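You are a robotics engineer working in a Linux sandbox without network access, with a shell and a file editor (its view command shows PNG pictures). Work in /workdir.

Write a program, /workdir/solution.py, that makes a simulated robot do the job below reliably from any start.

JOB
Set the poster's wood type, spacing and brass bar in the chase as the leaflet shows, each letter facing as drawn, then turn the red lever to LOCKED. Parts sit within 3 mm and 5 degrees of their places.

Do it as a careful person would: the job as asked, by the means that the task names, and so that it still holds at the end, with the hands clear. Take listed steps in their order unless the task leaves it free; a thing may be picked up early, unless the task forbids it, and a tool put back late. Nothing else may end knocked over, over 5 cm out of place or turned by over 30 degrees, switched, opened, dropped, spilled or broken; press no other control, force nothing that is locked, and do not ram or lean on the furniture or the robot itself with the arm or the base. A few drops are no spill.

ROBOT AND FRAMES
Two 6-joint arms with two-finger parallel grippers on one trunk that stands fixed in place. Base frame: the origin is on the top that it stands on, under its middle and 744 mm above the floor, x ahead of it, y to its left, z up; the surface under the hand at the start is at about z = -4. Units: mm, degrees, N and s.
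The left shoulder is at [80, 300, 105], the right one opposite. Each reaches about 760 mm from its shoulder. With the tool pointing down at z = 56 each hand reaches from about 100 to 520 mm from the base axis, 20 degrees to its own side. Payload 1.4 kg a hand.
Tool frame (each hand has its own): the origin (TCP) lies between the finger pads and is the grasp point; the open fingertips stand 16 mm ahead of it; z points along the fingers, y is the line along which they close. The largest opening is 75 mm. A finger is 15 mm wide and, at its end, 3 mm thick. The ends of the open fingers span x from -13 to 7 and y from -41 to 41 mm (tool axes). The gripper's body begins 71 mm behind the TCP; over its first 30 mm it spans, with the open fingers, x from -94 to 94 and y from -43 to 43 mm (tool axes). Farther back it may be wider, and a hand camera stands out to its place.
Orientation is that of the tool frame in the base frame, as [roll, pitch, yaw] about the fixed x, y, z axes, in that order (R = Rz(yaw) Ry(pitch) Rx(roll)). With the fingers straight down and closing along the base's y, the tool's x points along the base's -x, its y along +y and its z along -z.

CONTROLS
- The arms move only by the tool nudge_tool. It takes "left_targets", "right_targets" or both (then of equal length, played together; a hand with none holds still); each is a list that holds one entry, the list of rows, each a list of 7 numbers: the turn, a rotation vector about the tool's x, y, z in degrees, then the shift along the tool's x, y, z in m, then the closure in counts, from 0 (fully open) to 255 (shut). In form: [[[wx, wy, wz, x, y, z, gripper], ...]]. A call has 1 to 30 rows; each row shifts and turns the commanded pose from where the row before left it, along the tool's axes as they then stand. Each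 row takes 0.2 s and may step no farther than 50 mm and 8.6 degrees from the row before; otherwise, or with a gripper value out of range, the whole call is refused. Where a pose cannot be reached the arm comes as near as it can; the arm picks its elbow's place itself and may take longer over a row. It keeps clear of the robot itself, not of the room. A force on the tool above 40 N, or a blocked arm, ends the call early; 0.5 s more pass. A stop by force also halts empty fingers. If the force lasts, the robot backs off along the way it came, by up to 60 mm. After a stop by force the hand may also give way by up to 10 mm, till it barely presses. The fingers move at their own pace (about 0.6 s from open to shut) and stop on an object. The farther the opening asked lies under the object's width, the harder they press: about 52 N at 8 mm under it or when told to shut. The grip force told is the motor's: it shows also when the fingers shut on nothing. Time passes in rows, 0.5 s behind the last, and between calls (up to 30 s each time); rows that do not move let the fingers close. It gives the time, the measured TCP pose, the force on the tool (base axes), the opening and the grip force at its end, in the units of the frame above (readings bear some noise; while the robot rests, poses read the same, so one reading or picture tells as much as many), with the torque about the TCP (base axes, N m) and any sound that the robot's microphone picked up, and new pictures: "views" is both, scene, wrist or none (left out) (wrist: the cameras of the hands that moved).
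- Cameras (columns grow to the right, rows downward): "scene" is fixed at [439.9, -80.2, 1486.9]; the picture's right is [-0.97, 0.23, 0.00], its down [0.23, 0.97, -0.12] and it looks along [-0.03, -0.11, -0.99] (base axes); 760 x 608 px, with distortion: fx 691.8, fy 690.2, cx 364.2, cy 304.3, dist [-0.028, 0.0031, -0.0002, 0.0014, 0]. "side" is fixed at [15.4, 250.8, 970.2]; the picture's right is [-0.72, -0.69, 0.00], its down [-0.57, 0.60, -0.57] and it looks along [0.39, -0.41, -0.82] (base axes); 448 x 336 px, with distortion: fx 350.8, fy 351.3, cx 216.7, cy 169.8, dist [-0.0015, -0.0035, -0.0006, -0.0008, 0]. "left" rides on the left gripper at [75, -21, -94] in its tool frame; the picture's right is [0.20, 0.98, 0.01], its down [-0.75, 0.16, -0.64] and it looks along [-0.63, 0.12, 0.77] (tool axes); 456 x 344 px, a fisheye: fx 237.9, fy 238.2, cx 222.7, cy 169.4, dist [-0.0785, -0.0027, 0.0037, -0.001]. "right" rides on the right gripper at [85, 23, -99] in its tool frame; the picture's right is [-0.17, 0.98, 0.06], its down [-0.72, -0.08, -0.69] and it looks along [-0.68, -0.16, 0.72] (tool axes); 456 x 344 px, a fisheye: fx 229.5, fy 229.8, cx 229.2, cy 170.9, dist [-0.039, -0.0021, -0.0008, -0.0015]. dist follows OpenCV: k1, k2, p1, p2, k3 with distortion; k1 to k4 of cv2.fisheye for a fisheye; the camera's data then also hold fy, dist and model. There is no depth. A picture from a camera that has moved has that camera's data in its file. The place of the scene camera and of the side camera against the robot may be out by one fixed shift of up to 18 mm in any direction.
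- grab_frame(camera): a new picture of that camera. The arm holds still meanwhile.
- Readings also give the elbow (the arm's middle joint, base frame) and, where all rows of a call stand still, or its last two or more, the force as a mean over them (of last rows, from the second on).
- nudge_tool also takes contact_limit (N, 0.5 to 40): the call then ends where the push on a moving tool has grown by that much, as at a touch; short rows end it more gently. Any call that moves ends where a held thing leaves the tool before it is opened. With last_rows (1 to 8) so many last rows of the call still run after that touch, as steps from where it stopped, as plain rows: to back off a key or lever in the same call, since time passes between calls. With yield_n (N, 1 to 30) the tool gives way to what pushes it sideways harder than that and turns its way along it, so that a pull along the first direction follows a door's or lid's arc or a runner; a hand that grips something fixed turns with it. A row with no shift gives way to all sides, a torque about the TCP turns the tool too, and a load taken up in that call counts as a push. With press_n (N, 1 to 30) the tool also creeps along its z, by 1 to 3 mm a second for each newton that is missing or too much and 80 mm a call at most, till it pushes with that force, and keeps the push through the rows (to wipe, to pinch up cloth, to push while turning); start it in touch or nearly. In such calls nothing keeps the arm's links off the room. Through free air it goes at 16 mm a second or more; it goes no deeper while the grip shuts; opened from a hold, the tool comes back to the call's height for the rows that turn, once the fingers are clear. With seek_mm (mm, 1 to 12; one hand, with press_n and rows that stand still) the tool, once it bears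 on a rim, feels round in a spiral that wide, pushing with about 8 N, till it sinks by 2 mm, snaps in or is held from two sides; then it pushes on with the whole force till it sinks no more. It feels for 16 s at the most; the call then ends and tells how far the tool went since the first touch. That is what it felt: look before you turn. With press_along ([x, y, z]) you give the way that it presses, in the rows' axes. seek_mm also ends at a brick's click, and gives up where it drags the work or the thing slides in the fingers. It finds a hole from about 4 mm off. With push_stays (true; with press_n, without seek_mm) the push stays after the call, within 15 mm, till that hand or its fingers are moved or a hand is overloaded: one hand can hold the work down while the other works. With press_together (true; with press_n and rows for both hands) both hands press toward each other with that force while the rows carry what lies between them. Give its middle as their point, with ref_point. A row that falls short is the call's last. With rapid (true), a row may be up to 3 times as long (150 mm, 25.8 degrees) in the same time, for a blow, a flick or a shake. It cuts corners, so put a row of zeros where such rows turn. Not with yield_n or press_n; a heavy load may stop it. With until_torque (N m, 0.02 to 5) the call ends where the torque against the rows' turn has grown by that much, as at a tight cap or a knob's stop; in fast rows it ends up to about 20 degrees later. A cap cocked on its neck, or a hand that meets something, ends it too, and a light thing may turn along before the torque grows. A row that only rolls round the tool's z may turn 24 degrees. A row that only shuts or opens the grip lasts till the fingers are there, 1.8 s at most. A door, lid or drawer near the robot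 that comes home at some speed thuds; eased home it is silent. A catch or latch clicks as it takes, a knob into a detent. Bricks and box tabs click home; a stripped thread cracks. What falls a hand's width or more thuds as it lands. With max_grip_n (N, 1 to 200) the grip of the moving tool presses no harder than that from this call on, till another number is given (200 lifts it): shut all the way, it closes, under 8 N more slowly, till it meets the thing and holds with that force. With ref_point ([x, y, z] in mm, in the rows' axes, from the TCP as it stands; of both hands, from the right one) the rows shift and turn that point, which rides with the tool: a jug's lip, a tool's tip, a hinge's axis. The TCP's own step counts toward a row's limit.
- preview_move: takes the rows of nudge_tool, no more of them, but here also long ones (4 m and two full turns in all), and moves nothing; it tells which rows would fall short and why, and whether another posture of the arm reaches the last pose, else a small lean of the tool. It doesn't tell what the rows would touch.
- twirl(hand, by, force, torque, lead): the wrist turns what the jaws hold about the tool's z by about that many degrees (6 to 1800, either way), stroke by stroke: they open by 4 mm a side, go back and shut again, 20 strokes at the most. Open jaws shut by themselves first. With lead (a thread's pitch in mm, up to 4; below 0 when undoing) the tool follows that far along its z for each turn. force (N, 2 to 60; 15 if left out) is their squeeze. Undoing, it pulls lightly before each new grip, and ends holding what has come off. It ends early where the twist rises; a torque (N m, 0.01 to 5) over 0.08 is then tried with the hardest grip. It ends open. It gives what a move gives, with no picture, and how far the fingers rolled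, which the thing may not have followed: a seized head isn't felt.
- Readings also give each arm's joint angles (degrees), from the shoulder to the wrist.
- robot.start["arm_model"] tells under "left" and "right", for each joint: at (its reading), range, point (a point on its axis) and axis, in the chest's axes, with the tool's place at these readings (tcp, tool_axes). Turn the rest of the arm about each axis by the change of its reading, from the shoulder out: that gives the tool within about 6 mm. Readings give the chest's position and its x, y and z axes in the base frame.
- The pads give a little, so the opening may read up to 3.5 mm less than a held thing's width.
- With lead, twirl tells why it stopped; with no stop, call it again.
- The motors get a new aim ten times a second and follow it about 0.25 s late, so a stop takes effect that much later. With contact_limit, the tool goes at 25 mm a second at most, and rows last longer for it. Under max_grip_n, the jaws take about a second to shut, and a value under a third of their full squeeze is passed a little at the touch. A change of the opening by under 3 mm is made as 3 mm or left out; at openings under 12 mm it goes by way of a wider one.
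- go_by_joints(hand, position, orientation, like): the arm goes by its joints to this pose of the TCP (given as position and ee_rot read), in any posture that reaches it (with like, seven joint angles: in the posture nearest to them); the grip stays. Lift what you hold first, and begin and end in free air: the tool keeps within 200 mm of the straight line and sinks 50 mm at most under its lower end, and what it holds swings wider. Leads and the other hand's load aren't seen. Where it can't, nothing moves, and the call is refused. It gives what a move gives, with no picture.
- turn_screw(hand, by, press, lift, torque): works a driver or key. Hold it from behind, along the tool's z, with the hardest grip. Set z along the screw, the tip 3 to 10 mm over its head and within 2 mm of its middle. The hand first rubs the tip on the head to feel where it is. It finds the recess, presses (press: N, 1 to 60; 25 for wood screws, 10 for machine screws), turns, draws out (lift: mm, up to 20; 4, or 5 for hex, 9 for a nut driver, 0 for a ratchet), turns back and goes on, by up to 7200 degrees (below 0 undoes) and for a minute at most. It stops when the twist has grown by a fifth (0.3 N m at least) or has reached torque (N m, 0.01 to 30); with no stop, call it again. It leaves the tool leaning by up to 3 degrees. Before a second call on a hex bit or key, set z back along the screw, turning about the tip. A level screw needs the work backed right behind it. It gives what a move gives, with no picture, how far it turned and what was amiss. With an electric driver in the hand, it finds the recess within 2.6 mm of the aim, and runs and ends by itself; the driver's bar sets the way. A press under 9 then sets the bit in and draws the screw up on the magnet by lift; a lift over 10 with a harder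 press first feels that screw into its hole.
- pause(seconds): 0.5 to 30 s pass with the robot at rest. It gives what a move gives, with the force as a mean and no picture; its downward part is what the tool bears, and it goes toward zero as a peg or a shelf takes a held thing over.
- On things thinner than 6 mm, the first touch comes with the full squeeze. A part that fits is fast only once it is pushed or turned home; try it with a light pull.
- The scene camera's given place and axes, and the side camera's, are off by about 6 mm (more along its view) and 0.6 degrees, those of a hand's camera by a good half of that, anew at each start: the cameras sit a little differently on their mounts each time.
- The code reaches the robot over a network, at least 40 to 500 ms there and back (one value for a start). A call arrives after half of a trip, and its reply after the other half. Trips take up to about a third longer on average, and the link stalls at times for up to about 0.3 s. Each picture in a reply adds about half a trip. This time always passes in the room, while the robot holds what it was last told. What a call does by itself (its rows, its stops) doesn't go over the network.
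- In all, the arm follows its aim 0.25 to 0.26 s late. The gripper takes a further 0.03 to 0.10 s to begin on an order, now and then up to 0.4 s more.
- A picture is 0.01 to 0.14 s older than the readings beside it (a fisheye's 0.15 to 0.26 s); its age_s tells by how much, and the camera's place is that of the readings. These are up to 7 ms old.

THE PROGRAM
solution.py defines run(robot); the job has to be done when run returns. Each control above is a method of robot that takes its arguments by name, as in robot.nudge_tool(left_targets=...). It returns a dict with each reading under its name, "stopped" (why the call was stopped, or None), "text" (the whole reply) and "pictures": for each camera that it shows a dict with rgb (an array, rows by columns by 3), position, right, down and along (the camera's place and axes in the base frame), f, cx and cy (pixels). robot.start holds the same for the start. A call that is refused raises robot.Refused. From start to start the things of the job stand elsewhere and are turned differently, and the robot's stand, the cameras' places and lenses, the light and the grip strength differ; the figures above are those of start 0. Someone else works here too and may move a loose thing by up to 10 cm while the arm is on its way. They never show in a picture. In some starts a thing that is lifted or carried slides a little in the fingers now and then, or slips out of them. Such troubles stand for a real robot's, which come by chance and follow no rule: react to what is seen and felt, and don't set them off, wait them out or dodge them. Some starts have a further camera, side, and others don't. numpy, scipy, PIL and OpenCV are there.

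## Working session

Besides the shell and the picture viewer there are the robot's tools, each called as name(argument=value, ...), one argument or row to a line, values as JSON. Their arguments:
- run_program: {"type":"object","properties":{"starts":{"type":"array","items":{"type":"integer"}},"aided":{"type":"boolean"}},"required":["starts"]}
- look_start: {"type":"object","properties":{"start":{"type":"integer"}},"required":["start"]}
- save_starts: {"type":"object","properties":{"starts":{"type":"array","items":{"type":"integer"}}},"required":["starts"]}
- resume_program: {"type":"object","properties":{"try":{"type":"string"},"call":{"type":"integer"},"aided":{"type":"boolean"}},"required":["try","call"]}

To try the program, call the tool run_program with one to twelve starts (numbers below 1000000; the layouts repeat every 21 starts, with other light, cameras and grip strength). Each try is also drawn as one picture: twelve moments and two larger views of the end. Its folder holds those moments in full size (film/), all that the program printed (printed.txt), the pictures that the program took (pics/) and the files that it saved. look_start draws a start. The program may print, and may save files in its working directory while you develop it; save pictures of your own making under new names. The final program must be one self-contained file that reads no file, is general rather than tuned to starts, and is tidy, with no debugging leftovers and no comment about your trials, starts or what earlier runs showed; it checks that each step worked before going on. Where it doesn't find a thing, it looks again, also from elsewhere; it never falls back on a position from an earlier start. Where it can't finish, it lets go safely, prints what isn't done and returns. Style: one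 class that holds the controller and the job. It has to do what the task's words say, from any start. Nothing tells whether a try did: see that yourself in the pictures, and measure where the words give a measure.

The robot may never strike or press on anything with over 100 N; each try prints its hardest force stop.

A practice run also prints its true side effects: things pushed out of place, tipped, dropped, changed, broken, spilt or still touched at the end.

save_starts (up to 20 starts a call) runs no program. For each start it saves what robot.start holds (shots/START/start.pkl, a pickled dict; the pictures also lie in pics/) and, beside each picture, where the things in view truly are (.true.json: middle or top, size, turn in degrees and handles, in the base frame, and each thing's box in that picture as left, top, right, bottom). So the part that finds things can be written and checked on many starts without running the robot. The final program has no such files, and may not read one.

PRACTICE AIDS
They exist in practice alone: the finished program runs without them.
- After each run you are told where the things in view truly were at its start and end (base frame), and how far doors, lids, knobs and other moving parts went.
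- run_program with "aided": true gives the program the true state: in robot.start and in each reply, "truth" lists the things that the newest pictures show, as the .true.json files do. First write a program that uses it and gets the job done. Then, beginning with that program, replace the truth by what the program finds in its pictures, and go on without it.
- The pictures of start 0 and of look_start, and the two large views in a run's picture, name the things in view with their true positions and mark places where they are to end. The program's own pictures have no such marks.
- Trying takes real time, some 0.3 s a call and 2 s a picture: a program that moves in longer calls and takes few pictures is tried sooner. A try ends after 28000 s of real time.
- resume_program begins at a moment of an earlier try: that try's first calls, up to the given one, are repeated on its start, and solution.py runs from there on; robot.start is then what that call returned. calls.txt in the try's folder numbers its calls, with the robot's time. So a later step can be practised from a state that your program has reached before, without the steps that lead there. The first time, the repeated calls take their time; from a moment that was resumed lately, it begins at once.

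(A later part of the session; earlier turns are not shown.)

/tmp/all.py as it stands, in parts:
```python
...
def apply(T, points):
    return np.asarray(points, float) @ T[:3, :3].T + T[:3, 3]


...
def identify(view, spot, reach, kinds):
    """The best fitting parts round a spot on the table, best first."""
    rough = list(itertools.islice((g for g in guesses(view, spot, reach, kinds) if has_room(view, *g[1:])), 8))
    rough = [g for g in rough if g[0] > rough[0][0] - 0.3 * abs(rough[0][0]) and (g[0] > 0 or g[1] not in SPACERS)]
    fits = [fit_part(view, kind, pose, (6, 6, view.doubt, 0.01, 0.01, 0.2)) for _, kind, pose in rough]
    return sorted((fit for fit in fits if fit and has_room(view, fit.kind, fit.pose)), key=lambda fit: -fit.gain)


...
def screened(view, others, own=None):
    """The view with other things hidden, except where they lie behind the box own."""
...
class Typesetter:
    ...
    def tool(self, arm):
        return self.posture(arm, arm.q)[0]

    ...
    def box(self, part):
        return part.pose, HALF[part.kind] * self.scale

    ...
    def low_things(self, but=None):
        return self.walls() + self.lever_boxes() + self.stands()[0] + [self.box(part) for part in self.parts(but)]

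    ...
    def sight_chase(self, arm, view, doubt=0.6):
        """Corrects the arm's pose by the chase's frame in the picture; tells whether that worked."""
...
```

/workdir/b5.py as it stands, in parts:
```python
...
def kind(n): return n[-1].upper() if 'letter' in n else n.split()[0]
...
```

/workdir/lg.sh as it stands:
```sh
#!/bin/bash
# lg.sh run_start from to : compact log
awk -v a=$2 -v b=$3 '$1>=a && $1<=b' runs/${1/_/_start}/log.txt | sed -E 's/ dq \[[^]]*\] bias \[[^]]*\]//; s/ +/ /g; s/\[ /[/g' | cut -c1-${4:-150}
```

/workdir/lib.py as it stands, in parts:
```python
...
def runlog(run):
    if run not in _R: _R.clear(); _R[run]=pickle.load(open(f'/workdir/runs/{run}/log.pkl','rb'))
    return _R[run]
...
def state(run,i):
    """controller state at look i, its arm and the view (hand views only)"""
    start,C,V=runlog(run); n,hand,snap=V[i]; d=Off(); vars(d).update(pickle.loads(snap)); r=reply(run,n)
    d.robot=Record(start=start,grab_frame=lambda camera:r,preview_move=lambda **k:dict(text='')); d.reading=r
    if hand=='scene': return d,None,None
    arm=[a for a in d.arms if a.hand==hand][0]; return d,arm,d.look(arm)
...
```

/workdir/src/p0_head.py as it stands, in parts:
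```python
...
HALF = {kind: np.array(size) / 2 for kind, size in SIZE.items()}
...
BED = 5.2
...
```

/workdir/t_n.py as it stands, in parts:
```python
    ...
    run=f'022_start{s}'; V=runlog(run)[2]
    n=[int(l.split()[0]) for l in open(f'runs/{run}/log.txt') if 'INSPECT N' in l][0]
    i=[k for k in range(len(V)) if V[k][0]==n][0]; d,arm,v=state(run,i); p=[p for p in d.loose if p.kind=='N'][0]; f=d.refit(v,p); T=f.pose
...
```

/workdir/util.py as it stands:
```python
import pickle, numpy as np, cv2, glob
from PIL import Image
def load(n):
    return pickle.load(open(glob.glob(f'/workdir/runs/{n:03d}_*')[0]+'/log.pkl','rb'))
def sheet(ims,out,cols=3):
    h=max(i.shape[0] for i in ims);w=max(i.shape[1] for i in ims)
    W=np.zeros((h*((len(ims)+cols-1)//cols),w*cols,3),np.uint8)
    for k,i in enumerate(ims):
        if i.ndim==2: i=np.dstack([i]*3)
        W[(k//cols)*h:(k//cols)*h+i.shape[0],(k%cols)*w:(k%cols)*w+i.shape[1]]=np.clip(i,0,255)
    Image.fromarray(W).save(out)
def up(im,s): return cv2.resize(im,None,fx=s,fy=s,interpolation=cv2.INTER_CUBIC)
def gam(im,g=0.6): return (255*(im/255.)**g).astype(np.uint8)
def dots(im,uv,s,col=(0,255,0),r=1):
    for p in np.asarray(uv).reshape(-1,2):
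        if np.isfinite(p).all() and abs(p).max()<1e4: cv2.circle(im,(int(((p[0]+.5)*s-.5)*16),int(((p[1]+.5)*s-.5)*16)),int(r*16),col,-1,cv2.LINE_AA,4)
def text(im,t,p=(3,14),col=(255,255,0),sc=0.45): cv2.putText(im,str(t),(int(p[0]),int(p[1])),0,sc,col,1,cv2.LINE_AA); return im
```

```bash
cd /workdir && for s in 308 300 304; do echo == $s; ./lg.sh 031_$s 45 999 130 | grep -v " mv \| edges \| look \|take_in\| cal \| LOAD\|refit" ; done
```

```text
== 308
58 INSPECT narrow (100.2 -188.7 2.1 y94.2 t0.0) fix [-3.05 3.98 1.34]
67 DOWN narrow [-1.42 0.07 -3.18] [0.26 -1.01 0.5 ]
71 TOPPLED narrow (75.0 -175.0 6.3 y30.0 t57.0)
74 INSPECT reglet (157.7 -167.1 2.1 y80.8 t0.0) fix [-0.59 2.1 -2.76]
84 DOWN reglet [2.06 2.3 -2.08] [1.53 -0.09 0.93]
88 TOPPLED reglet (75.0 -450.0 4.1 y-90.0 t57.0)
94 INSPECT bar (38.8 240.3 2.1 y101.2 t0.0) fix [-2.01 -3.62 1.03]
107 DOWN bar [-0.87 3.12 -3.86] [1.61 -0.12 -0.42]
111 TOPPLED bar (25.0 250.0 4.1 y-120.0 t57.0)
116 PLAN rolled narrow (109.0 192.8 3.5 y76.1 t0.0) ('left', 3, 0, 10, '1.0', array([1.1 , -0. , 13.39]), False) 0.2s t 293.0
119 INSPECT rolled narrow (109.0 192.8 3.5 y78.5 t0.0) fix [-0.7 -3.02 1.96]
124 TROUBLE the rolled narrow lies on another side
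127 PLAN rolled narrow (83.0 -163.0 3.5 y29.4 t0.0) ('right', 1, 0, 0, '0.0', array([0.5 , 0. , 12.35]), False) 0.1s t 341.9
133 INSPECT rolled narrow (84.3 -166.5 3.5 y29.1 t0.0) fix [-1.25 0.31 -0.43]
137 TROUBLE the rolled narrow lies on another side
144 INSPECT reglet (75.9 -445.1 2.1 y89.7 t0.0) fix [0.78 2.63 -5.85]
147 TROUBLE the reglet lies on another side
150 PLAN rolled reglet (75.9 -445.1 0.9 y89.7 t0.0) ('right', 2, 0, 0, '0.0', array([0.5 , 0. , 14.94]), False) 0.1s t 392.7
153 INSPECT rolled reglet (75.9 -445.1 0.9 y90.0 t0.0) fix [0.47 4.92 -3.53]
163 DOWN rolled reglet [-1.95 -1.67 -1.61] [-1.34 -0.2 0.76]
170 INSPECT reglet (85.6 -429.5 2.1 y89.9 t0.0) fix [0. 0. -27.83]
176 INSPECT bar (43.9 236.2 2.1 y59.4 t0.0) fix [-0.31 -3.93 1.28]
179 GAUGED bar -0.3067549242672136
179 DOWN bar [0. 0.47 0. ] [-0.09 -0. 0.03]
190 INSPECT reglet (-132.9 -218.4 2.1 y69.0 t0.0) fix [0.79 1.29 1.51]
197 GAUGED reglet -1.006754924267213
197 DOWN reglet [-0. 1.72 0. ] [0.46 0. 0.04]
205 INSPECT narrow (109.0 192.8 2.1 y79.7 t0.0) fix [-3.33 -2.97 3.32]
208 GAUGED narrow -0.8843443119029786
208 DOWN narrow [-0.93 0. 0. ] [-0. 0.08 -0.06]
217 INSPECT narrow (83.6 -165.2 2.1 y30.8 t0.0) fix [-1. 0.29 2.26]
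220 GAUGED narrow -0.8843443119029786
220 DOWN narrow [-0.9 0. 0. ] [-0. 0.2 -0.1]
226 INSPECT reglet (86.5 -462.0 2.1 y89.7 t0.0) fix [0. 0. -12.12]
226 TROUBLE the reglet does not lie as it seemed to
231 INSPECT reglet (86.5 -462.0 2.1 y89.0 t0.0) fix [-0.47 -11.87 -5.82]
235 TROUBLE the reglet lies on another side
238 PLAN rolled reglet (86.5 -462.0 0.9 y89.0 t0.0) ('right', 2, 0, 0, '0.0', array([0.5 , 0. , 14.94]), False) 0.1s t 553.0
241 INSPECT rolled reglet (86.5 -462.0 0.9 y89.0 t0.0) fix [0.23 -11.55 -4. ]
250 DOWN rolled reglet [-0.15 -1.81 -1.72] [-1.54 -0.2 0.76]
257 INSPECT reglet (86.4 -427.3 2.1 y90.2 t0.0) fix [0. 0. -27.22]
261 INSPECT reglet (87.9 -463.6 2.1 y90.1 t0.0) fix [0. 0. -15.05]
261 TROUBLE the reglet does not lie as it seemed to
266 INSPECT reglet (87.8 -448.0 2.1 y88.9 t0.0) fix [0. 0. -8.54]
266 TROUBLE the reglet does not lie as it seemed to
270 INSPECT reglet (87.8 -448.0 2.1 y89.3 t0.0) fix [-0.54 -0.99 -5.19]
273 TROUBLE the reglet lies on another side
276 PLAN rolled reglet (87.8 -448.0 0.9 y89.3 t0.0) ('right', 2, 0, 0, '0.0', array([0.5 , 0. , 14.94]), False) 0.1s t 623.4
279 INSPECT rolled reglet (87.8 -448.0 0.9 y89.3 t0.0) fix [0.24 -0.76 -4.37]
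288 DOWN rolled reglet [-0.93 -1.93 -1.4 ] [-1.34 -0.12 0.82]
295 INSPECT reglet (86.3 -428.1 2.1 y90.0 t0.0) fix [0. 0. -27.29]
299 INSPECT reglet (87.3 -462.0 2.1 y89.6 t0.0) fix [0. 0. -13.47]
299 TROUBLE the reglet does not lie as it seemed to
304 INSPECT reglet (87.3 -462.0 2.1 y88.5 t0.0) fix [-0.28 -14.87 -15.24]
307 TROUBLE the fingers did not close on the reglet
312 INSPECT reglet (87.3 -462.0 2.1 y89.1 t0.0) fix [-0.31 -13.01 -5.7 ]
315 TROUBLE the reglet lies on another side
318 PLAN rolled reglet (87.3 -462.0 0.9 y89.1 t0.0) ('right', 2, 0, 0, '0.0', array([0.5 , 0. , 14.94]), False) 0.1s t 700.8
321 INSPECT rolled reglet (87.3 -462.0 0.9 y89.2 t0.0) fix [1.19 -13.15 -2.37]
331 DOWN rolled reglet [-1.77 -1.52 -2.47] [-1.23 0.02 0.61]
338 INSPECT reglet (87.3 -429.2 2.1 y89.9 t0.0) fix [0. 0. -27.17]
342 INSPECT reglet (88.1 -461.1 2.1 y89.5 t0.0) fix [0. 0. -12.4]
342 TROUBLE the reglet does not lie as it seemed to
347 INSPECT reglet (88.1 -461.1 2.1 y89.0 t0.0) fix [-0.17 -11.95 -6.19]
350 TROUBLE the reglet lies on another side
353 PLAN rolled reglet (88.1 -461.1 0.9 y89.0 t0.0) ('right', 2, 0, 0, '0.0', array([0.5 , 0. , 14.94]), False) 0.1s t 766.5
356 INSPECT rolled reglet (88.1 -461.1 0.9 y88.9 t0.0) fix [0.02 -11.4 -3.7 ]
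365 DOWN rolled reglet [-0.21 -1.6 -1.5 ] [-1.33 -0.2 0.63]
372 INSPECT reglet (86.2 -426.7 2.1 y90.1 t0.0) fix [0. 0. -27.77]
378 time 635 in calls 473 sim 807.8
== 300
60 INSPECT narrow (-83.7 -283.3 2.1 y170.9 t0.0) fix [-0.57 6.21 -0.72]
70 DOWN narrow [-3.42 -3.33 -2.74] [-0.56 1.64 -1.18]
74 TOPPLED narrow (100.0 -350.0 6.4 y120.0 t57.0)
79 INSPECT reglet (96.0 258.6 2.1 y94.1 t0.0) fix [-2.64 -1.45 -0.4 ]
88 DOWN reglet [-0.36 -0.82 -0.12] [-1.06 0.13 0.33]
92 TOPPLED reglet (50.0 250.0 4.2 y-0.0 t57.0)
101 PLAN rolled narrow (-198.0 31.2 3.5 y5.8 t0.0) ('right', 1, 0, 0, '0.0', array([0.5 , 0. , 12.31]), False) 13.6s t 295.0
104 INSPECT rolled narrow (-199.0 30.1 3.5 y5.4 t0.0) fix [1.24 -1.19 1.03]
109 TROUBLE the rolled narrow lies on another side
112 PLAN rolled narrow (106.1 -359.4 3.5 y116.7 t0.0) ('right', 3, 0, 0, '0.0', array([0.5 , 0. , 12.31]), False) 0.1s t 316.3
115 INSPECT rolled narrow (106.1 -359.4 3.5 y118.7 t0.0) fix [-3.89 1.28 2.29]
119 TROUBLE the rolled narrow lies on another side
125 INSPECT bar (163.6 -303.6 2.1 y142.7 t0.0) fix [-3.34 4.57 -0.38]
129 GAUGED bar -0.28007216071127594
129 DOWN bar [0. -0.3 0. ] [-0.2 0. 0.12]
136 INSPECT reglet (-168.7 -414.3 2.1 y95.4 t0.0) fix [-0.58 7.13 -4.01]
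139 GAUGED reglet -0.8800721607112756
139 DOWN reglet [-0. 0.07 0. ] [-0.07 -0. -0.06]
147 INSPECT reglet (45.9 251.2 2.1 y1.5 t0.0) fix [-0.85 -1.59 -5.59]
150 TROUBLE the reglet lies on another side
153 PLAN rolled reglet (45.9 251.2 0.9 y1.5 t0.0) ('left', 0, 0, 0, '0.0', array([0.5 , 0. , 14.93]), False) 0.1s t 391.6
156 INSPECT rolled reglet (45.9 251.2 0.9 y1.1 t0.0) fix [-1.85 -1.13 -0.96]
165 DOWN rolled reglet [-0.49 -2.36 -1.46] [-1.15 0.47 0.15]
172 INSPECT reglet (49.4 247.0 2.1 y-0.1 t0.0) fix [5.27 12.05 -7.63]
184 INSPECT narrow (-196.5 33.4 2.1 y3.9 t0.0) fix [1.27 -1.06 2.83]
188 GAUGED narrow -0.8240998223172653
188 DOWN narrow [0. 0. 0.] [-0. 0.06 -0.07]
194 INSPECT narrow (106.1 -359.4 2.1 y119.5 t0.0) fix [-3.38 1.15 0.56]
199 GAUGED narrow -0.8240998223172653
199 DOWN narrow [-1.31 0. 0. ] [-0. 0.13 -0.11]
207 INSPECT reglet (31.6 235.5 2.1 y0.1 t0.0) fix [0. 0. -16.]
207 TROUBLE the reglet does not lie as it seemed to
212 INSPECT reglet (31.6 235.5 2.1 y0.0 t0.0) fix [7.42 1.99 -17.51]
215 TROUBLE the fingers did not close on the reglet
220 INSPECT reglet (31.6 235.5 2.1 y0.2 t0.0) fix [4.94 2.08 -15.67]
223 TROUBLE the fingers did not close on the reglet
228 INSPECT reglet (31.6 235.5 2.1 y0.4 t0.0) fix [2.21 1.88 -14.36]
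233 TROUBLE the fingers did not close on the reglet
238 INSPECT reglet (31.6 235.5 2.1 y0.0 t0.0) fix [6.29 1.97 -16.05]
242 TROUBLE the fingers did not close on the reglet
247 INSPECT reglet (31.6 235.5 2.1 y-0.1 t0.0) fix [8.52 1.76 -17.07]
251 TROUBLE the fingers did not close on the reglet
256 INSPECT reglet (31.6 235.5 2.1 y0.1 t0.0) fix [7.4 1.94 -16.62]
259 TROUBLE the fingers did not close on the reglet
264 INSPECT reglet (31.6 235.5 2.1 y0.1 t0.0) fix [6.82 2.3 -16.89]
267 TROUBLE the fingers did not close on the reglet
272 INSPECT reglet (31.6 235.5 2.1 y0.3 t0.0) fix [3.77 1.7 -15.49]
278 TROUBLE the fingers did not close on the reglet
283 INSPECT reglet (31.6 235.5 2.1 y-0.0 t0.0) fix [7.71 1.88 -16.17]
288 TROUBLE the fingers did not close on the reglet
293 INSPECT reglet (31.6 235.5 2.1 y0.1 t0.0) fix [9.22 2.23 -17.89]
298 TROUBLE the fingers did not close on the reglet
303 INSPECT reglet (31.6 235.5 2.1 y0.1 t0.0) fix [7.73 2.65 -17.13]
309 TROUBLE the fingers did not close on the reglet
314 INSPECT reglet (31.6 235.5 2.1 y0.2 t0.0) fix [6.64 2.29 -16.62]
318 TROUBLE the fingers did not close on the reglet
323 INSPECT reglet (31.6 235.5 2.1 y0.0 t0.0) fix [7.42 2.02 -17.11]
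327 TROUBLE the fingers did not close on the reglet
334 time 522 in calls 376 sim 693.8
== 304
60 INSPECT narrow (-87.6 362.1 2.0 y91.7 t0.0) fix [0.7 -6.48 0.12]
70 DOWN narrow [-0.06 -0.75 -2.83] [0.19 -1.74 0.63]
74 TOPPLED narrow (-50.0 -175.0 6.0 y-30.0 t57.0)
79 INSPECT reglet (-93.3 -306.7 2.0 y119.0 t0.0) fix [0.22 7.5 -2.55]
93 DOWN reglet [-0.89 1.42 -0.4 ] [1.36 -0.12 -0.44]
97 TOPPLED reglet (0.0 350.0 3.9 y-90.0 t57.0)
100 INSPECT bar (124.9 239.4 2.0 y86.0 t0.0) fix [0.19 -3.13 0.37]
110 DOWN bar [2.07 -2.07 -2.15] [-1.63 0.03 -0.55]
114 TOPPLED bar (-75.0 375.0 3.9 y120.0 t57.0)
119 PLAN rolled narrow (26.7 -250.7 3.3 y6.0 t0.0) ('left', 3, 0, 0, '0.0', array([0.5 , 0. , 12.52]), False) 0.3s t 269.1
123 INSPECT rolled narrow (26.7 -250.7 3.3 y8.7 t0.0) fix [1.17 0.37 0.24]
128 TROUBLE the rolled narrow lies on another side
131 PLAN rolled narrow (-36.5 -179.7 3.3 y149.5 t0.0) ('left', 1, 0, 0, '0.0', array([0.5 , 0. , 12.52]), False) 0.2s t 318.1
134 INSPECT rolled narrow (-36.2 -177.3 3.3 y153.0 t0.0) fix [0.23 2.27 -0.19]
137 TROUBLE the rolled narrow lies on another side
144 INSPECT bar (-60.8 377.1 2.0 y119.3 t0.0) fix [1.94 -5.97 -1.77]
149 GAUGED bar -0.363534311473904
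149 DOWN bar [-0. -0.42 0. ] [-0.12 0. -0.05]
156 INSPECT reglet (-217.9 -133.9 2.0 y6.4 t0.0) fix [3. 1.34 -0.31]
160 GAUGED reglet -0.9635343114739037
160 DOWN reglet [0. -0.8 0. ] [0.19 0. -0.23]
166 INSPECT reglet (12.6 340.9 2.0 y90.0 t0.0) fix [0.09 -7.13 -2.32]
169 GAUGED reglet -0.9635343114739037
169 DOWN reglet [0. -0.5 0. ] [-0.24 0. 0.21]
175 INSPECT narrow (26.7 -250.7 2.0 y10.8 t0.0) fix [-0.43 2.76 1.27]
178 GAUGED narrow -0.9562224642055703
178 DOWN narrow [0.49 0. 0. ] [0. 0.12 -0.18]
184 INSPECT narrow (-36.5 -179.6 2.0 y155.4 t0.0) fix [0.5 2.21 0.59]
187 GAUGED narrow -0.9562224642055703
187 DOWN narrow [-0.19 0. 0. ] [-0. 0.11 -0.28]
196 time 371 in calls 245 sim 431.4
```

```bash
cd /workdir && ./lg.sh 031_308 158 170 170; ./lg.sh 031_308 64 71 170;  ./lg.sh 031_308 105 111 170; ./lg.sh 031_300 212 216 170; python3 - <<'E'
from lib import *
for run,looks in (('031_start308',range(16,30)),):
    start,C,V=runlog(run)
    for i in looks:
        d,arm,v=state(run,i)
        if arm and arm.load: print(i,V[i][0],arm.load.kind,d.tool(arm)[:3,2],(d.tool(arm)@arm.load.seat)[:3,3])
E
```

```text
158 mv r 6 (75.3 -445.0 61.6 y-90.3 t0.5) [0.8 1.17 -2.02] e78 w 15.0 [-0.7, 1.0, -0.7] 
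160 mv r 16 (62.7 -447.9 52.5 y-90.0 t56.7) [-0.59 1.03 -2.07] e134 w 15.0 [0.8, -2.7, -0.1] 
161 mv r 2 T (62.7 -447.8 52.3 y-90.0 t56.7) [-0.01 0.1 -0.2 ] e134 w 15.0 [1.4, -1.5, -0.9] 
161 look 27 right
161 LOAD rolled reglet [0. 0. 0. 0. 0. 0.] w -0.9
162 mv r 4 (62.1 -449.7 19.9 y-90.5 t56.6) [-0.38 0.34 -0.73] e137 w 15.0 [-0.7, -0.6, 1.0] 
163 mv r 8 T (64.6 -452.0 12.8 y-88.5 t58.3) [2.07 -2.01 7.23] e137 w 15.0 [0.0, -0.5, 3.7] 
163 DOWN rolled reglet [-1.95 -1.67 -1.61] [-1.34 -0.2 0.76]
164 mv r 1 T (64.6 -451.9 13.6 y-88.4 t58.5) [-0.01 0.09 0.79] e137 w 15.0 [0.0, 0.4, 1.2] 
165 mv r 3 T (65.6 -452.5 15.4 y-87.8 t59.0) [1.13 -0.33 2.58] e137 w 21.0 [0.1, -0.2, -0.4] 
166 mv r 9 T (43.8 -452.1 29.3 y-88.0 t59.2) [-0.52 0.28 1.01] e138 w 21.0 [0.5, -1.4, -0.8] 
167 mv r 9 (43.6 -453.2 93.7 y-87.5 t59.4) [0.24 -0.64 1.32] e131 w 21.0 [0.6, 0.7, -1.5] 
169 mv r 17 (75.9 -498.7 75.7 y-90.3 t0.6) [-0.54 -0.37 3.19] e63 w 75.0 [-4.4, 4.5, -1.4] 
170 mv r 2 T (76.1 -498.6 75.8 y-90.3 t0.6) [0.19 0.12 0.1 ] e63 w 75.0 [-2.6, 3.1, -0.5] 
170 look 28 right
170 refit reglet [-4.77 -2.91 -9.81] [-0.08 -0.33 -1.15] mis 0.30 hue 0.31 shown 1.00 BAD
170 take_in 19 gone new
170 INSPECT reglet (85.6 -429.5 2.1 y89.9 t0.0) fix [0. 0. -27.83]
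64 mv r 20 (64.0 -181.3 53.1 y-58.8 t56.3) [-2.12 -0.82 -2.08] e156 w 17.8 [2.4, -0.6, -1.2] 
65 mv r 2 T (64.0 -181.3 53.1 y-58.8 t56.3) [0. -0. -0.] e156 w 17.8 [2.4, -0.3, 0.0] 
65 look 17 right
65 LOAD narrow [0. 0. 0. 0. 0. 0.] w -0.9
66 mv r 5 (65.7 -180.6 19.1 y-60.5 t56.5) [-0.66 1.17 -2.03] e160 w 17.8 [-0.2, -1.4, 1.3] 
67 mv r 7 T (67.7 -179.8 10.0 y-59.1 t58.0) [1.7 -0.03 3.9 ] e162 w 17.8 [0.4, -0.8, 2.2] 
67 DOWN narrow [-1.42 0.07 -3.18] [0.26 -1.01 0.5 ]
68 mv r 1 T (67.9 -180.0 10.4 y-58.9 t58.0) [0.23 -0.38 0.41] e162 w 17.8 [1.0, 0.5, -0.8] 
69 mv r 3 T (68.9 -179.3 13.2 y-58.4 t59.0) [1.22 0.31 3.19] e162 w 23.8 [2.0, 0.8, 0.4] 
70 mv r 9 T (51.3 -190.9 27.6 y-58.7 t59.2) [0.87 -0.66 1.54] e163 w 23.8 [2.2, 0.0, -1.5] 
71 mv r 9 (52.2 -193.4 93.9 y-58.5 t59.4) [0.93 -2.57 1.59] e153 w 23.8 [1.2, -1.9, -0.7] 
71 TOPPLED narrow (75.0 -175.0 6.3 y30.0 t57.0)
105 mv l 1 (12.0 255.7 14.5 y61.0 t55.8) [-3.28 0.21 -4.83] e161 w 13.2 [2.3, 0.0, -2.8] 
106 mv l 1 (13.4 255.6 17.7 y60.5 t56.4) [-1.84 0.33 -1.69] e161 w 13.2 [-0.4, 0.9, -4.5] 
107 mv l 7 T (19.8 253.9 11.6 y59.2 t58.6) [4.48 -1.8 7.19] e161 w 13.2 [-0.1, 0.0, 1.3] 
107 DOWN bar [-0.87 3.12 -3.86] [1.61 -0.12 -0.42]
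108 mv l 1 T (20.2 253.6 12.3 y58.8 t58.8) [0.55 0.35 0.71] e161 w 13.2 [-1.2, -0.2, -5.0] 
109 mv l 3 T (23.7 251.5 18.3 y57.9 t60.3) [4.36 -0.95 6.74] e161 w 19.2 [0.7, -0.4, -0.8] 
110 mv l 9 T (9.1 262.1 35.5 y56.2 t61.7) [4.14 -0.37 4.85] e164 w 19.2 [2.8, -0.8, -2.2] 
111 mv l 8 (11.5 261.2 99.1 y54.4 t63.1) [2.36 -0.89 6.33] e156 w 19.2 [-1.1, -1.0, -2.7] 
111 TOPPLED bar (25.0 250.0 4.1 y-120.0 t57.0)
212 mv l 2 T (34.3 238.1 59.1 y0.2 t0.1) [-0.2 0.2 -0.21] e76 w 29.8 [3.4, -2.1, 0.8] 
212 look 32 left
212 refit reglet [-7.43 -1.98 17.51] [-0.51 -0.24 -0.08] mis 0.02 hue 0.01 shown 0.63 ok
212 take_in 20 gone new
212 INSPECT reglet (31.6 235.5 2.1 y0.0 t0.0) fix [7.42 1.99 -17.51]
213 mv l 2 (32.6 236.8 33.8 y0.2 t0.1) [0.5 1.34 -0.08] e79 w 29.8 [2.4, -1.3, 0.4] 
214 mv l 3 (32.8 235.0 16.4 y0.1 t0.1) [0.71 -0.47 0.56] e82 w 29.8 [-0.9, 0.9, 0.3] 
215 mv l 3 T (31.9 235.4 14.7 y0.1 t0.3) [-0.89 0.4 -1.74] e82 w 0.0 [-0.8, 0.6, 0.8] 
215 TROUBLE the fingers did not close on the reglet
216 mv l 1 T (31.7 235.3 14.9 y0.0 t0.2) [-0.1 -0.01 0.22] e82 w 0.0 [-0.9, 1.6, -1.1] 
17 65 narrow [ 0.72  0.42 -0.55] [  72.77 -175.69   46.09]
19 82 reglet [ 0.83  0.   -0.55] [  75.04 -451.24   43.96]
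21 103 bar [ 0.71 -0.41 -0.57] [ 19.51 251.02  39.16]
27 161 rolled reglet [ 0.84  0.   -0.55] [  75.13 -447.78   44.14]
```

```bash
cd /workdir && export OMP_NUM_THREADS=1 && python3 - <<'E'
import re,glob,collections,numpy as np
D=collections.defaultdict(list)
for f in sorted(glob.glob('runs/0[23][0234]_start*/log.txt')):
    if '030_start308' in f or 'start119' in f: continue
    for l in open(f):
        m=re.match(r'\d+  INSPECT (\S+) .*fix \[(.*)\]',l)
        if m:
            k=m.group(1); k=k if k in('bar','reglet','narrow','wide','I') else 'letter'
            D[k].append(float(m.group(2).split()[2]))
for k,v in sorted(D.items()): print(k,len(v),np.percentile(v,[0,1,5,50,95,99,100]).round(1))
E
cat > t_two.py <<'E'
from lib import *
import sys,re
for run in sys.argv[1:]:
    run=run.replace('_','_start'); look=None
    for l in open(f'runs/{run}/log.txt'):
        m=re.match(r'\d+   look (\d+)',l)
        if m: look=int(m.group(1))
        m=re.match(r'(\d+)  INSPECT (?:rolled )?(bar|reglet|narrow) \((\S+) (\S+)',l)
        if m:
            d,arm,v=state(run,look); xy=np.array([float(m.group(3)),float(m.group(4))])
            part=min((p for p in d.loose if p.kind.endswith(m.group(2))),key=lambda p:norm(p.pose[:2,3]-xy),default=None)
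            if part is None: continue
            if norm(part.pose[:2,3])<180*d.scale: d.sight_chase(arm,v)
            own=screened(v,d.low_things(part),d.box(part)); s=''
            for k in (m.group(2),'rolled '+m.group(2)):
                f=identify(own,apply(part.pose,(0,0,-d.box(part)[1][2])),20,(k,))
                s+=' | '+('gain %6.0f mis %.3f z %5.1f sh %.2f'%(f[0].gain,f[0].misfit,f[0].pose[2,3]-(HALF[k][2]-BED)*d.scale,f[0].shown) if f else 'none')
            print(run[-3:],m.group(1),look,m.group(2),s)
E
python3 t_two.py 031_308 031_304 024_119 > /tmp/a.txt & python3 t_two.py 031_300 030_308 > /tmp/b.txt; wait; cat /tmp/a.txt /tmp/b.txt
```

```text
I 137 [-9.1 -5.2 -2.3  0.2  2.1  2.6  3.8]
bar 60 [-3.8 -3.6 -2.7  0.4  4.6  5.2  5.5]
letter 775 [-5.4 -3.2 -1.7  1.   4.4  7.9 20.5]
narrow 105 [-1.8 -1.6 -1.1  0.7  2.8  3.7  5. ]
reglet 110 [-8.5 -6.3 -4.2 -1.3  1.1  1.6  1.6]
wide 53 [-2.  -2.  -1.5  1.   2.5  3.1  3.2]
308 58 16 narrow  | gain     58 mis 0.272 z  -1.3 sh 1.00 | gain     41 mis 0.310 z   0.9 sh 1.00
308 74 18 reglet  | gain    925 mis 0.051 z   4.0 sh 1.00 | gain    794 mis 0.091 z  -2.7 sh 1.00
308 94 20 bar  | gain   1675 mis 0.164 z  -1.0 sh 1.00 | gain   1136 mis 0.218 z  -1.9 sh 1.00
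308 119 23 narrow  | gain    107 mis 0.116 z  -2.6 sh 1.00 | gain     92 mis 0.160 z  -1.8 sh 1.00
308 133 24 narrow  | gain     95 mis 0.191 z  -1.8 sh 1.00 | gain     87 mis 0.211 z   1.4 sh 1.00
308 144 25 reglet  | gain   1410 mis 0.018 z   5.8 sh 1.00 | gain   1423 mis 0.015 z   2.3 sh 1.00
308 153 26 reglet  | gain   1406 mis 0.018 z   7.2 sh 1.00 | gain   1417 mis 0.015 z   3.5 sh 1.00
308 170 28 reglet  | gain   1206 mis 0.009 z  27.8 sh 1.00 | gain   1204 mis 0.009 z   7.2 sh 1.00
308 176 29 bar  | gain   1572 mis 0.200 z  -1.4 sh 1.00 | gain   1166 mis 0.233 z  -7.9 sh 1.00
308 190 30 reglet  | gain    893 mis 0.088 z   7.5 sh 1.00 | gain    760 mis 0.115 z  -6.1 sh 1.00
308 205 31 narrow  | gain    110 mis 0.116 z  -2.7 sh 1.00 | gain     74 mis 0.204 z  -2.6 sh 1.00
308 217 32 narrow  | gain     57 mis 0.239 z  -1.7 sh 1.00 | gain     73 mis 0.242 z   0.7 sh 1.00
308 226 33 reglet  | gain   1225 mis 0.049 z  12.1 sh 1.00 | gain   1344 mis 0.022 z   3.1 sh 1.00
308 231 34 reglet  | gain   1589 mis 0.012 z   5.8 sh 1.00 | gain   1566 mis 0.016 z   3.9 sh 1.00
308 241 35 reglet  | gain   1549 mis 0.014 z   7.4 sh 1.00 | gain   1528 mis 0.018 z   4.0 sh 1.00
308 257 37 reglet  | gain   1231 mis 0.008 z  27.2 sh 1.00 | gain   1230 mis 0.008 z   7.0 sh 1.00
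308 261 38 reglet  | gain   1395 mis 0.023 z  15.1 sh 1.00 | gain   1301 mis 0.045 z   9.0 sh 1.00
308 266 39 reglet  | gain   1638 mis 0.012 z   8.5 sh 1.00 | gain   1634 mis 0.013 z   4.1 sh 1.00
308 270 40 reglet  | gain   1492 mis 0.014 z   5.8 sh 1.00 | gain   1478 mis 0.017 z   4.7 sh 1.00
308 279 41 reglet  | gain   1453 mis 0.024 z  10.4 sh 1.00 | gain   1464 mis 0.021 z   4.8 sh 1.00
308 295 43 reglet  | gain   1229 mis 0.008 z  27.3 sh 1.00 | gain   1227 mis 0.008 z   6.7 sh 1.00
308 299 44 reglet  | gain   1392 mis 0.024 z  13.5 sh 1.00 | gain   1349 mis 0.033 z   6.2 sh 1.00
308 304 45 reglet  | gain   1428 mis 0.033 z  15.2 sh 1.00 | gain   1527 mis 0.014 z   4.4 sh 1.00
308 312 46 reglet  | gain   1567 mis 0.013 z   5.7 sh 1.00 | gain   1541 mis 0.018 z   4.1 sh 1.00
308 321 47 reglet  | gain   1552 mis 0.011 z   4.8 sh 1.00 | gain   1545 mis 0.012 z   2.4 sh 1.00
308 338 49 reglet  | gain   1243 mis 0.007 z  27.2 sh 1.00 | gain   1240 mis 0.008 z   6.7 sh 1.00
308 342 50 reglet  | gain   1380 mis 0.028 z  12.4 sh 1.00 | gain   1347 mis 0.035 z   6.2 sh 1.00
308 347 51 reglet  | gain   1553 mis 0.012 z   6.2 sh 1.00 | gain   1539 mis 0.015 z   4.5 sh 1.00
308 356 52 reglet  | gain   1505 mis 0.013 z   6.5 sh 1.00 | gain   1477 mis 0.019 z   3.7 sh 1.00
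308 372 54 reglet  | gain   1232 mis 0.008 z  27.8 sh 1.00 | gain   1231 mis 0.008 z   7.3 sh 1.00
304 60 16 narrow  | gain     31 mis 0.328 z  -1.1 sh 1.00 | gain     36 mis 0.315 z  -0.3 sh 1.00
304 79 18 reglet  | gain    735 mis 0.054 z   2.5 sh 0.96 | gain    633 mis 0.095 z   1.6 sh 0.93
304 100 20 bar  | gain   1837 mis 0.094 z  -0.4 sh 1.00 | gain   1580 mis 0.126 z  -4.1 sh 0.99
304 123 23 narrow  | gain     78 mis 0.214 z  -0.5 sh 1.00 | gain     72 mis 0.228 z  -0.2 sh 1.00
304 134 24 narrow  | gain     81 mis 0.206 z  -0.7 sh 1.00 | gain     58 mis 0.261 z  -0.9 sh 1.00
304 144 25 bar  | gain   1476 mis 0.080 z   1.8 sh 1.00 | gain   1236 mis 0.121 z   1.1 sh 0.98
304 156 26 reglet  | gain    890 mis 0.045 z   1.2 sh 1.00 | gain    736 mis 0.096 z  -0.3 sh 0.99
304 166 27 reglet  | gain    813 mis 0.058 z   2.3 sh 1.00 | gain    675 mis 0.107 z   1.6 sh 1.00
304 175 28 narrow  | gain     77 mis 0.206 z  -2.1 sh 1.00 | gain     66 mis 0.235 z  -0.2 sh 1.00
304 184 29 narrow  | gain     57 mis 0.264 z  -1.7 sh 1.00 | gain     47 mis 0.288 z   0.5 sh 1.00
119 59 16 narrow  | gain    135 mis 0.099 z  -0.7 sh 1.00 | gain    116 mis 0.139 z  -2.2 sh 1.00
119 364 39 reglet  | gain   1107 mis 0.034 z   2.3 sh 1.00 | gain    871 mis 0.096 z  -0.4 sh 0.98
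119 1018 86 reglet  | gain   1233 mis 0.022 z   0.4 sh 1.00 | gain    996 mis 0.084 z   2.2 sh 1.00
119 1034 88 reglet  | gain   1312 mis 0.026 z   5.4 sh 1.00 | gain   1339 mis 0.017 z  -0.7 sh 1.00
119 1059 91 reglet  | gain   1724 mis 0.019 z   4.6 sh 1.00 | gain   1753 mis 0.013 z  -1.1 sh 1.00
119 1085 94 reglet  | gain   1717 mis 0.020 z   4.4 sh 1.00 | gain   1748 mis 0.014 z  -0.9 sh 1.00
119 1111 97 reglet  | gain   1680 mis 0.018 z   4.5 sh 1.00 | gain   1711 mis 0.013 z  -0.5 sh 1.00
119 1179 104 narrow  | gain    143 mis 0.076 z  -2.9 sh 1.00 | gain    137 mis 0.093 z  -0.6 sh 1.00
119 1320 120 bar  | gain   1625 mis 0.085 z   0.4 sh 1.00 | gain   1340 mis 0.128 z  -3.1 sh 1.00
300 60 16 narrow  | gain    137 mis 0.139 z   1.2 sh 1.00 | gain     66 mis 0.273 z  -0.6 sh 1.00
300 79 18 reglet  | gain   1885 mis 0.021 z   0.4 sh 0.99 | gain   1619 mis 0.067 z   0.7 sh 0.98
300 104 21 narrow  | gain    106 mis 0.135 z  -1.8 sh 1.00 | gain     73 mis 0.211 z  -4.4 sh 1.00
300 115 22 narrow  | gain    118 mis 0.170 z  -0.2 sh 1.00 | gain     84 mis 0.232 z  -2.3 sh 1.00
300 125 23 bar  | gain   1303 mis 0.153 z   0.4 sh 1.00 | gain    967 mis 0.197 z  -5.2 sh 1.00
300 136 24 reglet  | gain   1617 mis 0.032 z   4.0 sh 1.00 | gain   1409 mis 0.066 z  -2.9 sh 1.00
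300 147 25 reglet  | gain   2067 mis 0.026 z   5.7 sh 0.99 | gain   2103 mis 0.020 z   0.6 sh 0.98
300 156 26 reglet  | gain   2052 mis 0.027 z   6.3 sh 1.00 | gain   2102 mis 0.019 z   1.0 sh 0.99
300 172 28 reglet  | gain   2057 mis 0.041 z   7.6 sh 1.00 | gain   2232 mis 0.015 z   0.1 sh 1.00
300 184 29 narrow  | gain    100 mis 0.149 z  -2.5 sh 1.00 | gain     67 mis 0.268 z  -5.2 sh 1.00
300 194 30 narrow  | gain     92 mis 0.224 z  -0.6 sh 1.00 | gain     22 mis 0.359 z   1.6 sh 1.00
300 207 31 reglet  | gain   1543 mis 0.022 z  16.0 sh 0.70 | gain   1534 mis 0.023 z   4.4 sh 0.72
300 212 32 reglet  | gain   1556 mis 0.019 z  15.6 sh 0.63 | gain   1542 mis 0.022 z   4.6 sh 0.71
300 220 33 reglet  | gain   1544 mis 0.015 z  15.7 sh 0.67 | gain   1528 mis 0.019 z   3.8 sh 0.77
300 228 34 reglet  | gain   1616 mis 0.017 z  14.4 sh 0.68 | gain   1601 mis 0.020 z   3.6 sh 0.77
300 238 35 reglet  | gain   1612 mis 0.019 z  14.2 sh 0.68 | gain   1591 mis 0.023 z   6.0 sh 0.74
300 247 36 reglet  | gain   1555 mis 0.019 z  15.6 sh 0.64 | gain   1525 mis 0.025 z   7.7 sh 0.69
300 256 37 reglet  | gain   1641 mis 0.018 z  14.9 sh 0.68 | gain   1645 mis 0.018 z  -0.3 sh 0.81
300 264 38 reglet  | gain   1529 mis 0.016 z  16.1 sh 0.68 | gain   1497 mis 0.023 z   7.2 sh 0.75
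300 272 39 reglet  | gain   1594 mis 0.018 z  15.5 sh 0.66 | gain   1567 mis 0.023 z   6.6 sh 0.72
300 283 40 reglet  | gain   1570 mis 0.018 z  14.3 sh 0.67 | gain   1543 mis 0.023 z   7.1 sh 0.72
300 293 41 reglet  | gain   1543 mis 0.018 z  15.3 sh 0.66 | gain   1523 mis 0.022 z   6.5 sh 0.73
300 303 42 reglet  | gain   1604 mis 0.017 z  16.3 sh 0.67 | gain   1591 mis 0.019 z   4.3 sh 0.77
300 314 43 reglet  | gain   1578 mis 0.017 z  15.0 sh 0.67 | gain   1561 mis 0.021 z   5.6 sh 0.75
300 323 44 reglet  | gain   1576 mis 0.018 z  15.1 sh 0.66 | gain   1553 mis 0.023 z   7.8 sh 0.71
308 59 16 narrow  | gain    111 mis 0.143 z  -1.1 sh 1.00 | gain     90 mis 0.191 z  -1.2 sh 1.00
308 380 39 reglet  | gain   1000 mis 0.044 z   3.2 sh 1.00 | gain    845 mis 0.088 z  -2.9 sh 1.00
308 882 66 reglet  | gain   1083 mis 0.020 z   0.1 sh 1.00 | gain    896 mis 0.075 z   1.6 sh 1.00
308 955 73 narrow  | gain    141 mis 0.093 z  -0.8 sh 1.00 | gain    124 mis 0.130 z  -0.7 sh 1.00
308 1076 86 bar  | gain   1392 mis 0.103 z  -1.0 sh 1.00 | gain   1042 mis 0.160 z  -3.4 sh 1.00
308 1091 88 bar  | gain   1481 mis 0.124 z   2.8 sh 1.00 | gain   1490 mis 0.122 z   2.0 sh 1.00
308 1108 90 bar  | gain   1888 mis 0.071 z   4.2 sh 1.00 | gain   1864 mis 0.074 z  -0.0 sh 1.00
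308 1141 93 bar  | gain    829 mis 0.217 z  -5.4 sh 1.00 | gain   1328 mis 0.159 z  -4.4 sh 1.00
308 1152 94 bar  | gain   1086 mis 0.117 z   1.3 sh 1.00 | gain   1138 mis 0.108 z   0.7 sh 1.00
308 1161 95 bar  | gain    758 mis 0.234 z  -7.6 sh 1.00 | gain   1383 mis 0.178 z  -1.7 sh 1.00
308 1172 96 bar  | gain   2221 mis 0.040 z  18.3 sh 0.90 | gain   2235 mis 0.038 z   2.9 sh 0.94
308 1177 97 bar  | gain   2289 mis 0.104 z  -1.6 sh 1.00 | gain   2553 mis 0.078 z  -1.2 sh 1.00
308 1186 98 bar  | gain   2255 mis 0.111 z  -1.5 sh 1.00 | gain   2559 mis 0.082 z  -1.4 sh 0.99
308 1195 99 bar  | gain   1534 mis 0.052 z   1.0 sh 1.00 | gain   1549 mis 0.049 z  -1.6 sh 1.00
308 1209 101 bar  | gain   1248 mis 0.119 z   0.8 sh 1.00 | gain   1369 mis 0.101 z   1.3 sh 1.00
308 1219 102 bar  | gain   1020 mis 0.201 z  -1.9 sh 1.00 | gain   1300 mis 0.173 z  -2.3 sh 1.00
308 1229 103 bar  | gain   1275 mis 0.099 z   1.0 sh 1.00 | gain   1286 mis 0.098 z   0.4 sh 1.00
308 1245 104 bar  | gain   2980 mis 0.069 z  12.5 sh 0.98 | gain   3000 mis 0.063 z  -3.8 sh 0.98
308 1256 105 bar  | gain   1223 mis 0.086 z   2.7 sh 1.00 | gain   1346 mis 0.063 z  -0.2 sh 1.00
308 1260 106 bar  | gain   1392 mis 0.109 z  -1.4 sh 1.00 | gain   1517 mis 0.092 z  -0.7 sh 1.00
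308 1273 107 bar  | gain   2218 mis 0.155 z   6.1 sh 0.97 | gain   2383 mis 0.141 z  -1.8 sh 0.99
308 1286 109 bar  | gain   1212 mis 0.111 z   1.1 sh 1.00 | gain   1233 mis 0.108 z   1.4 sh 1.00
308 1295 110 bar  | gain    670 mis 0.229 z  -9.8 sh 1.00 | gain   1231 mis 0.166 z  -5.7 sh 1.00
```

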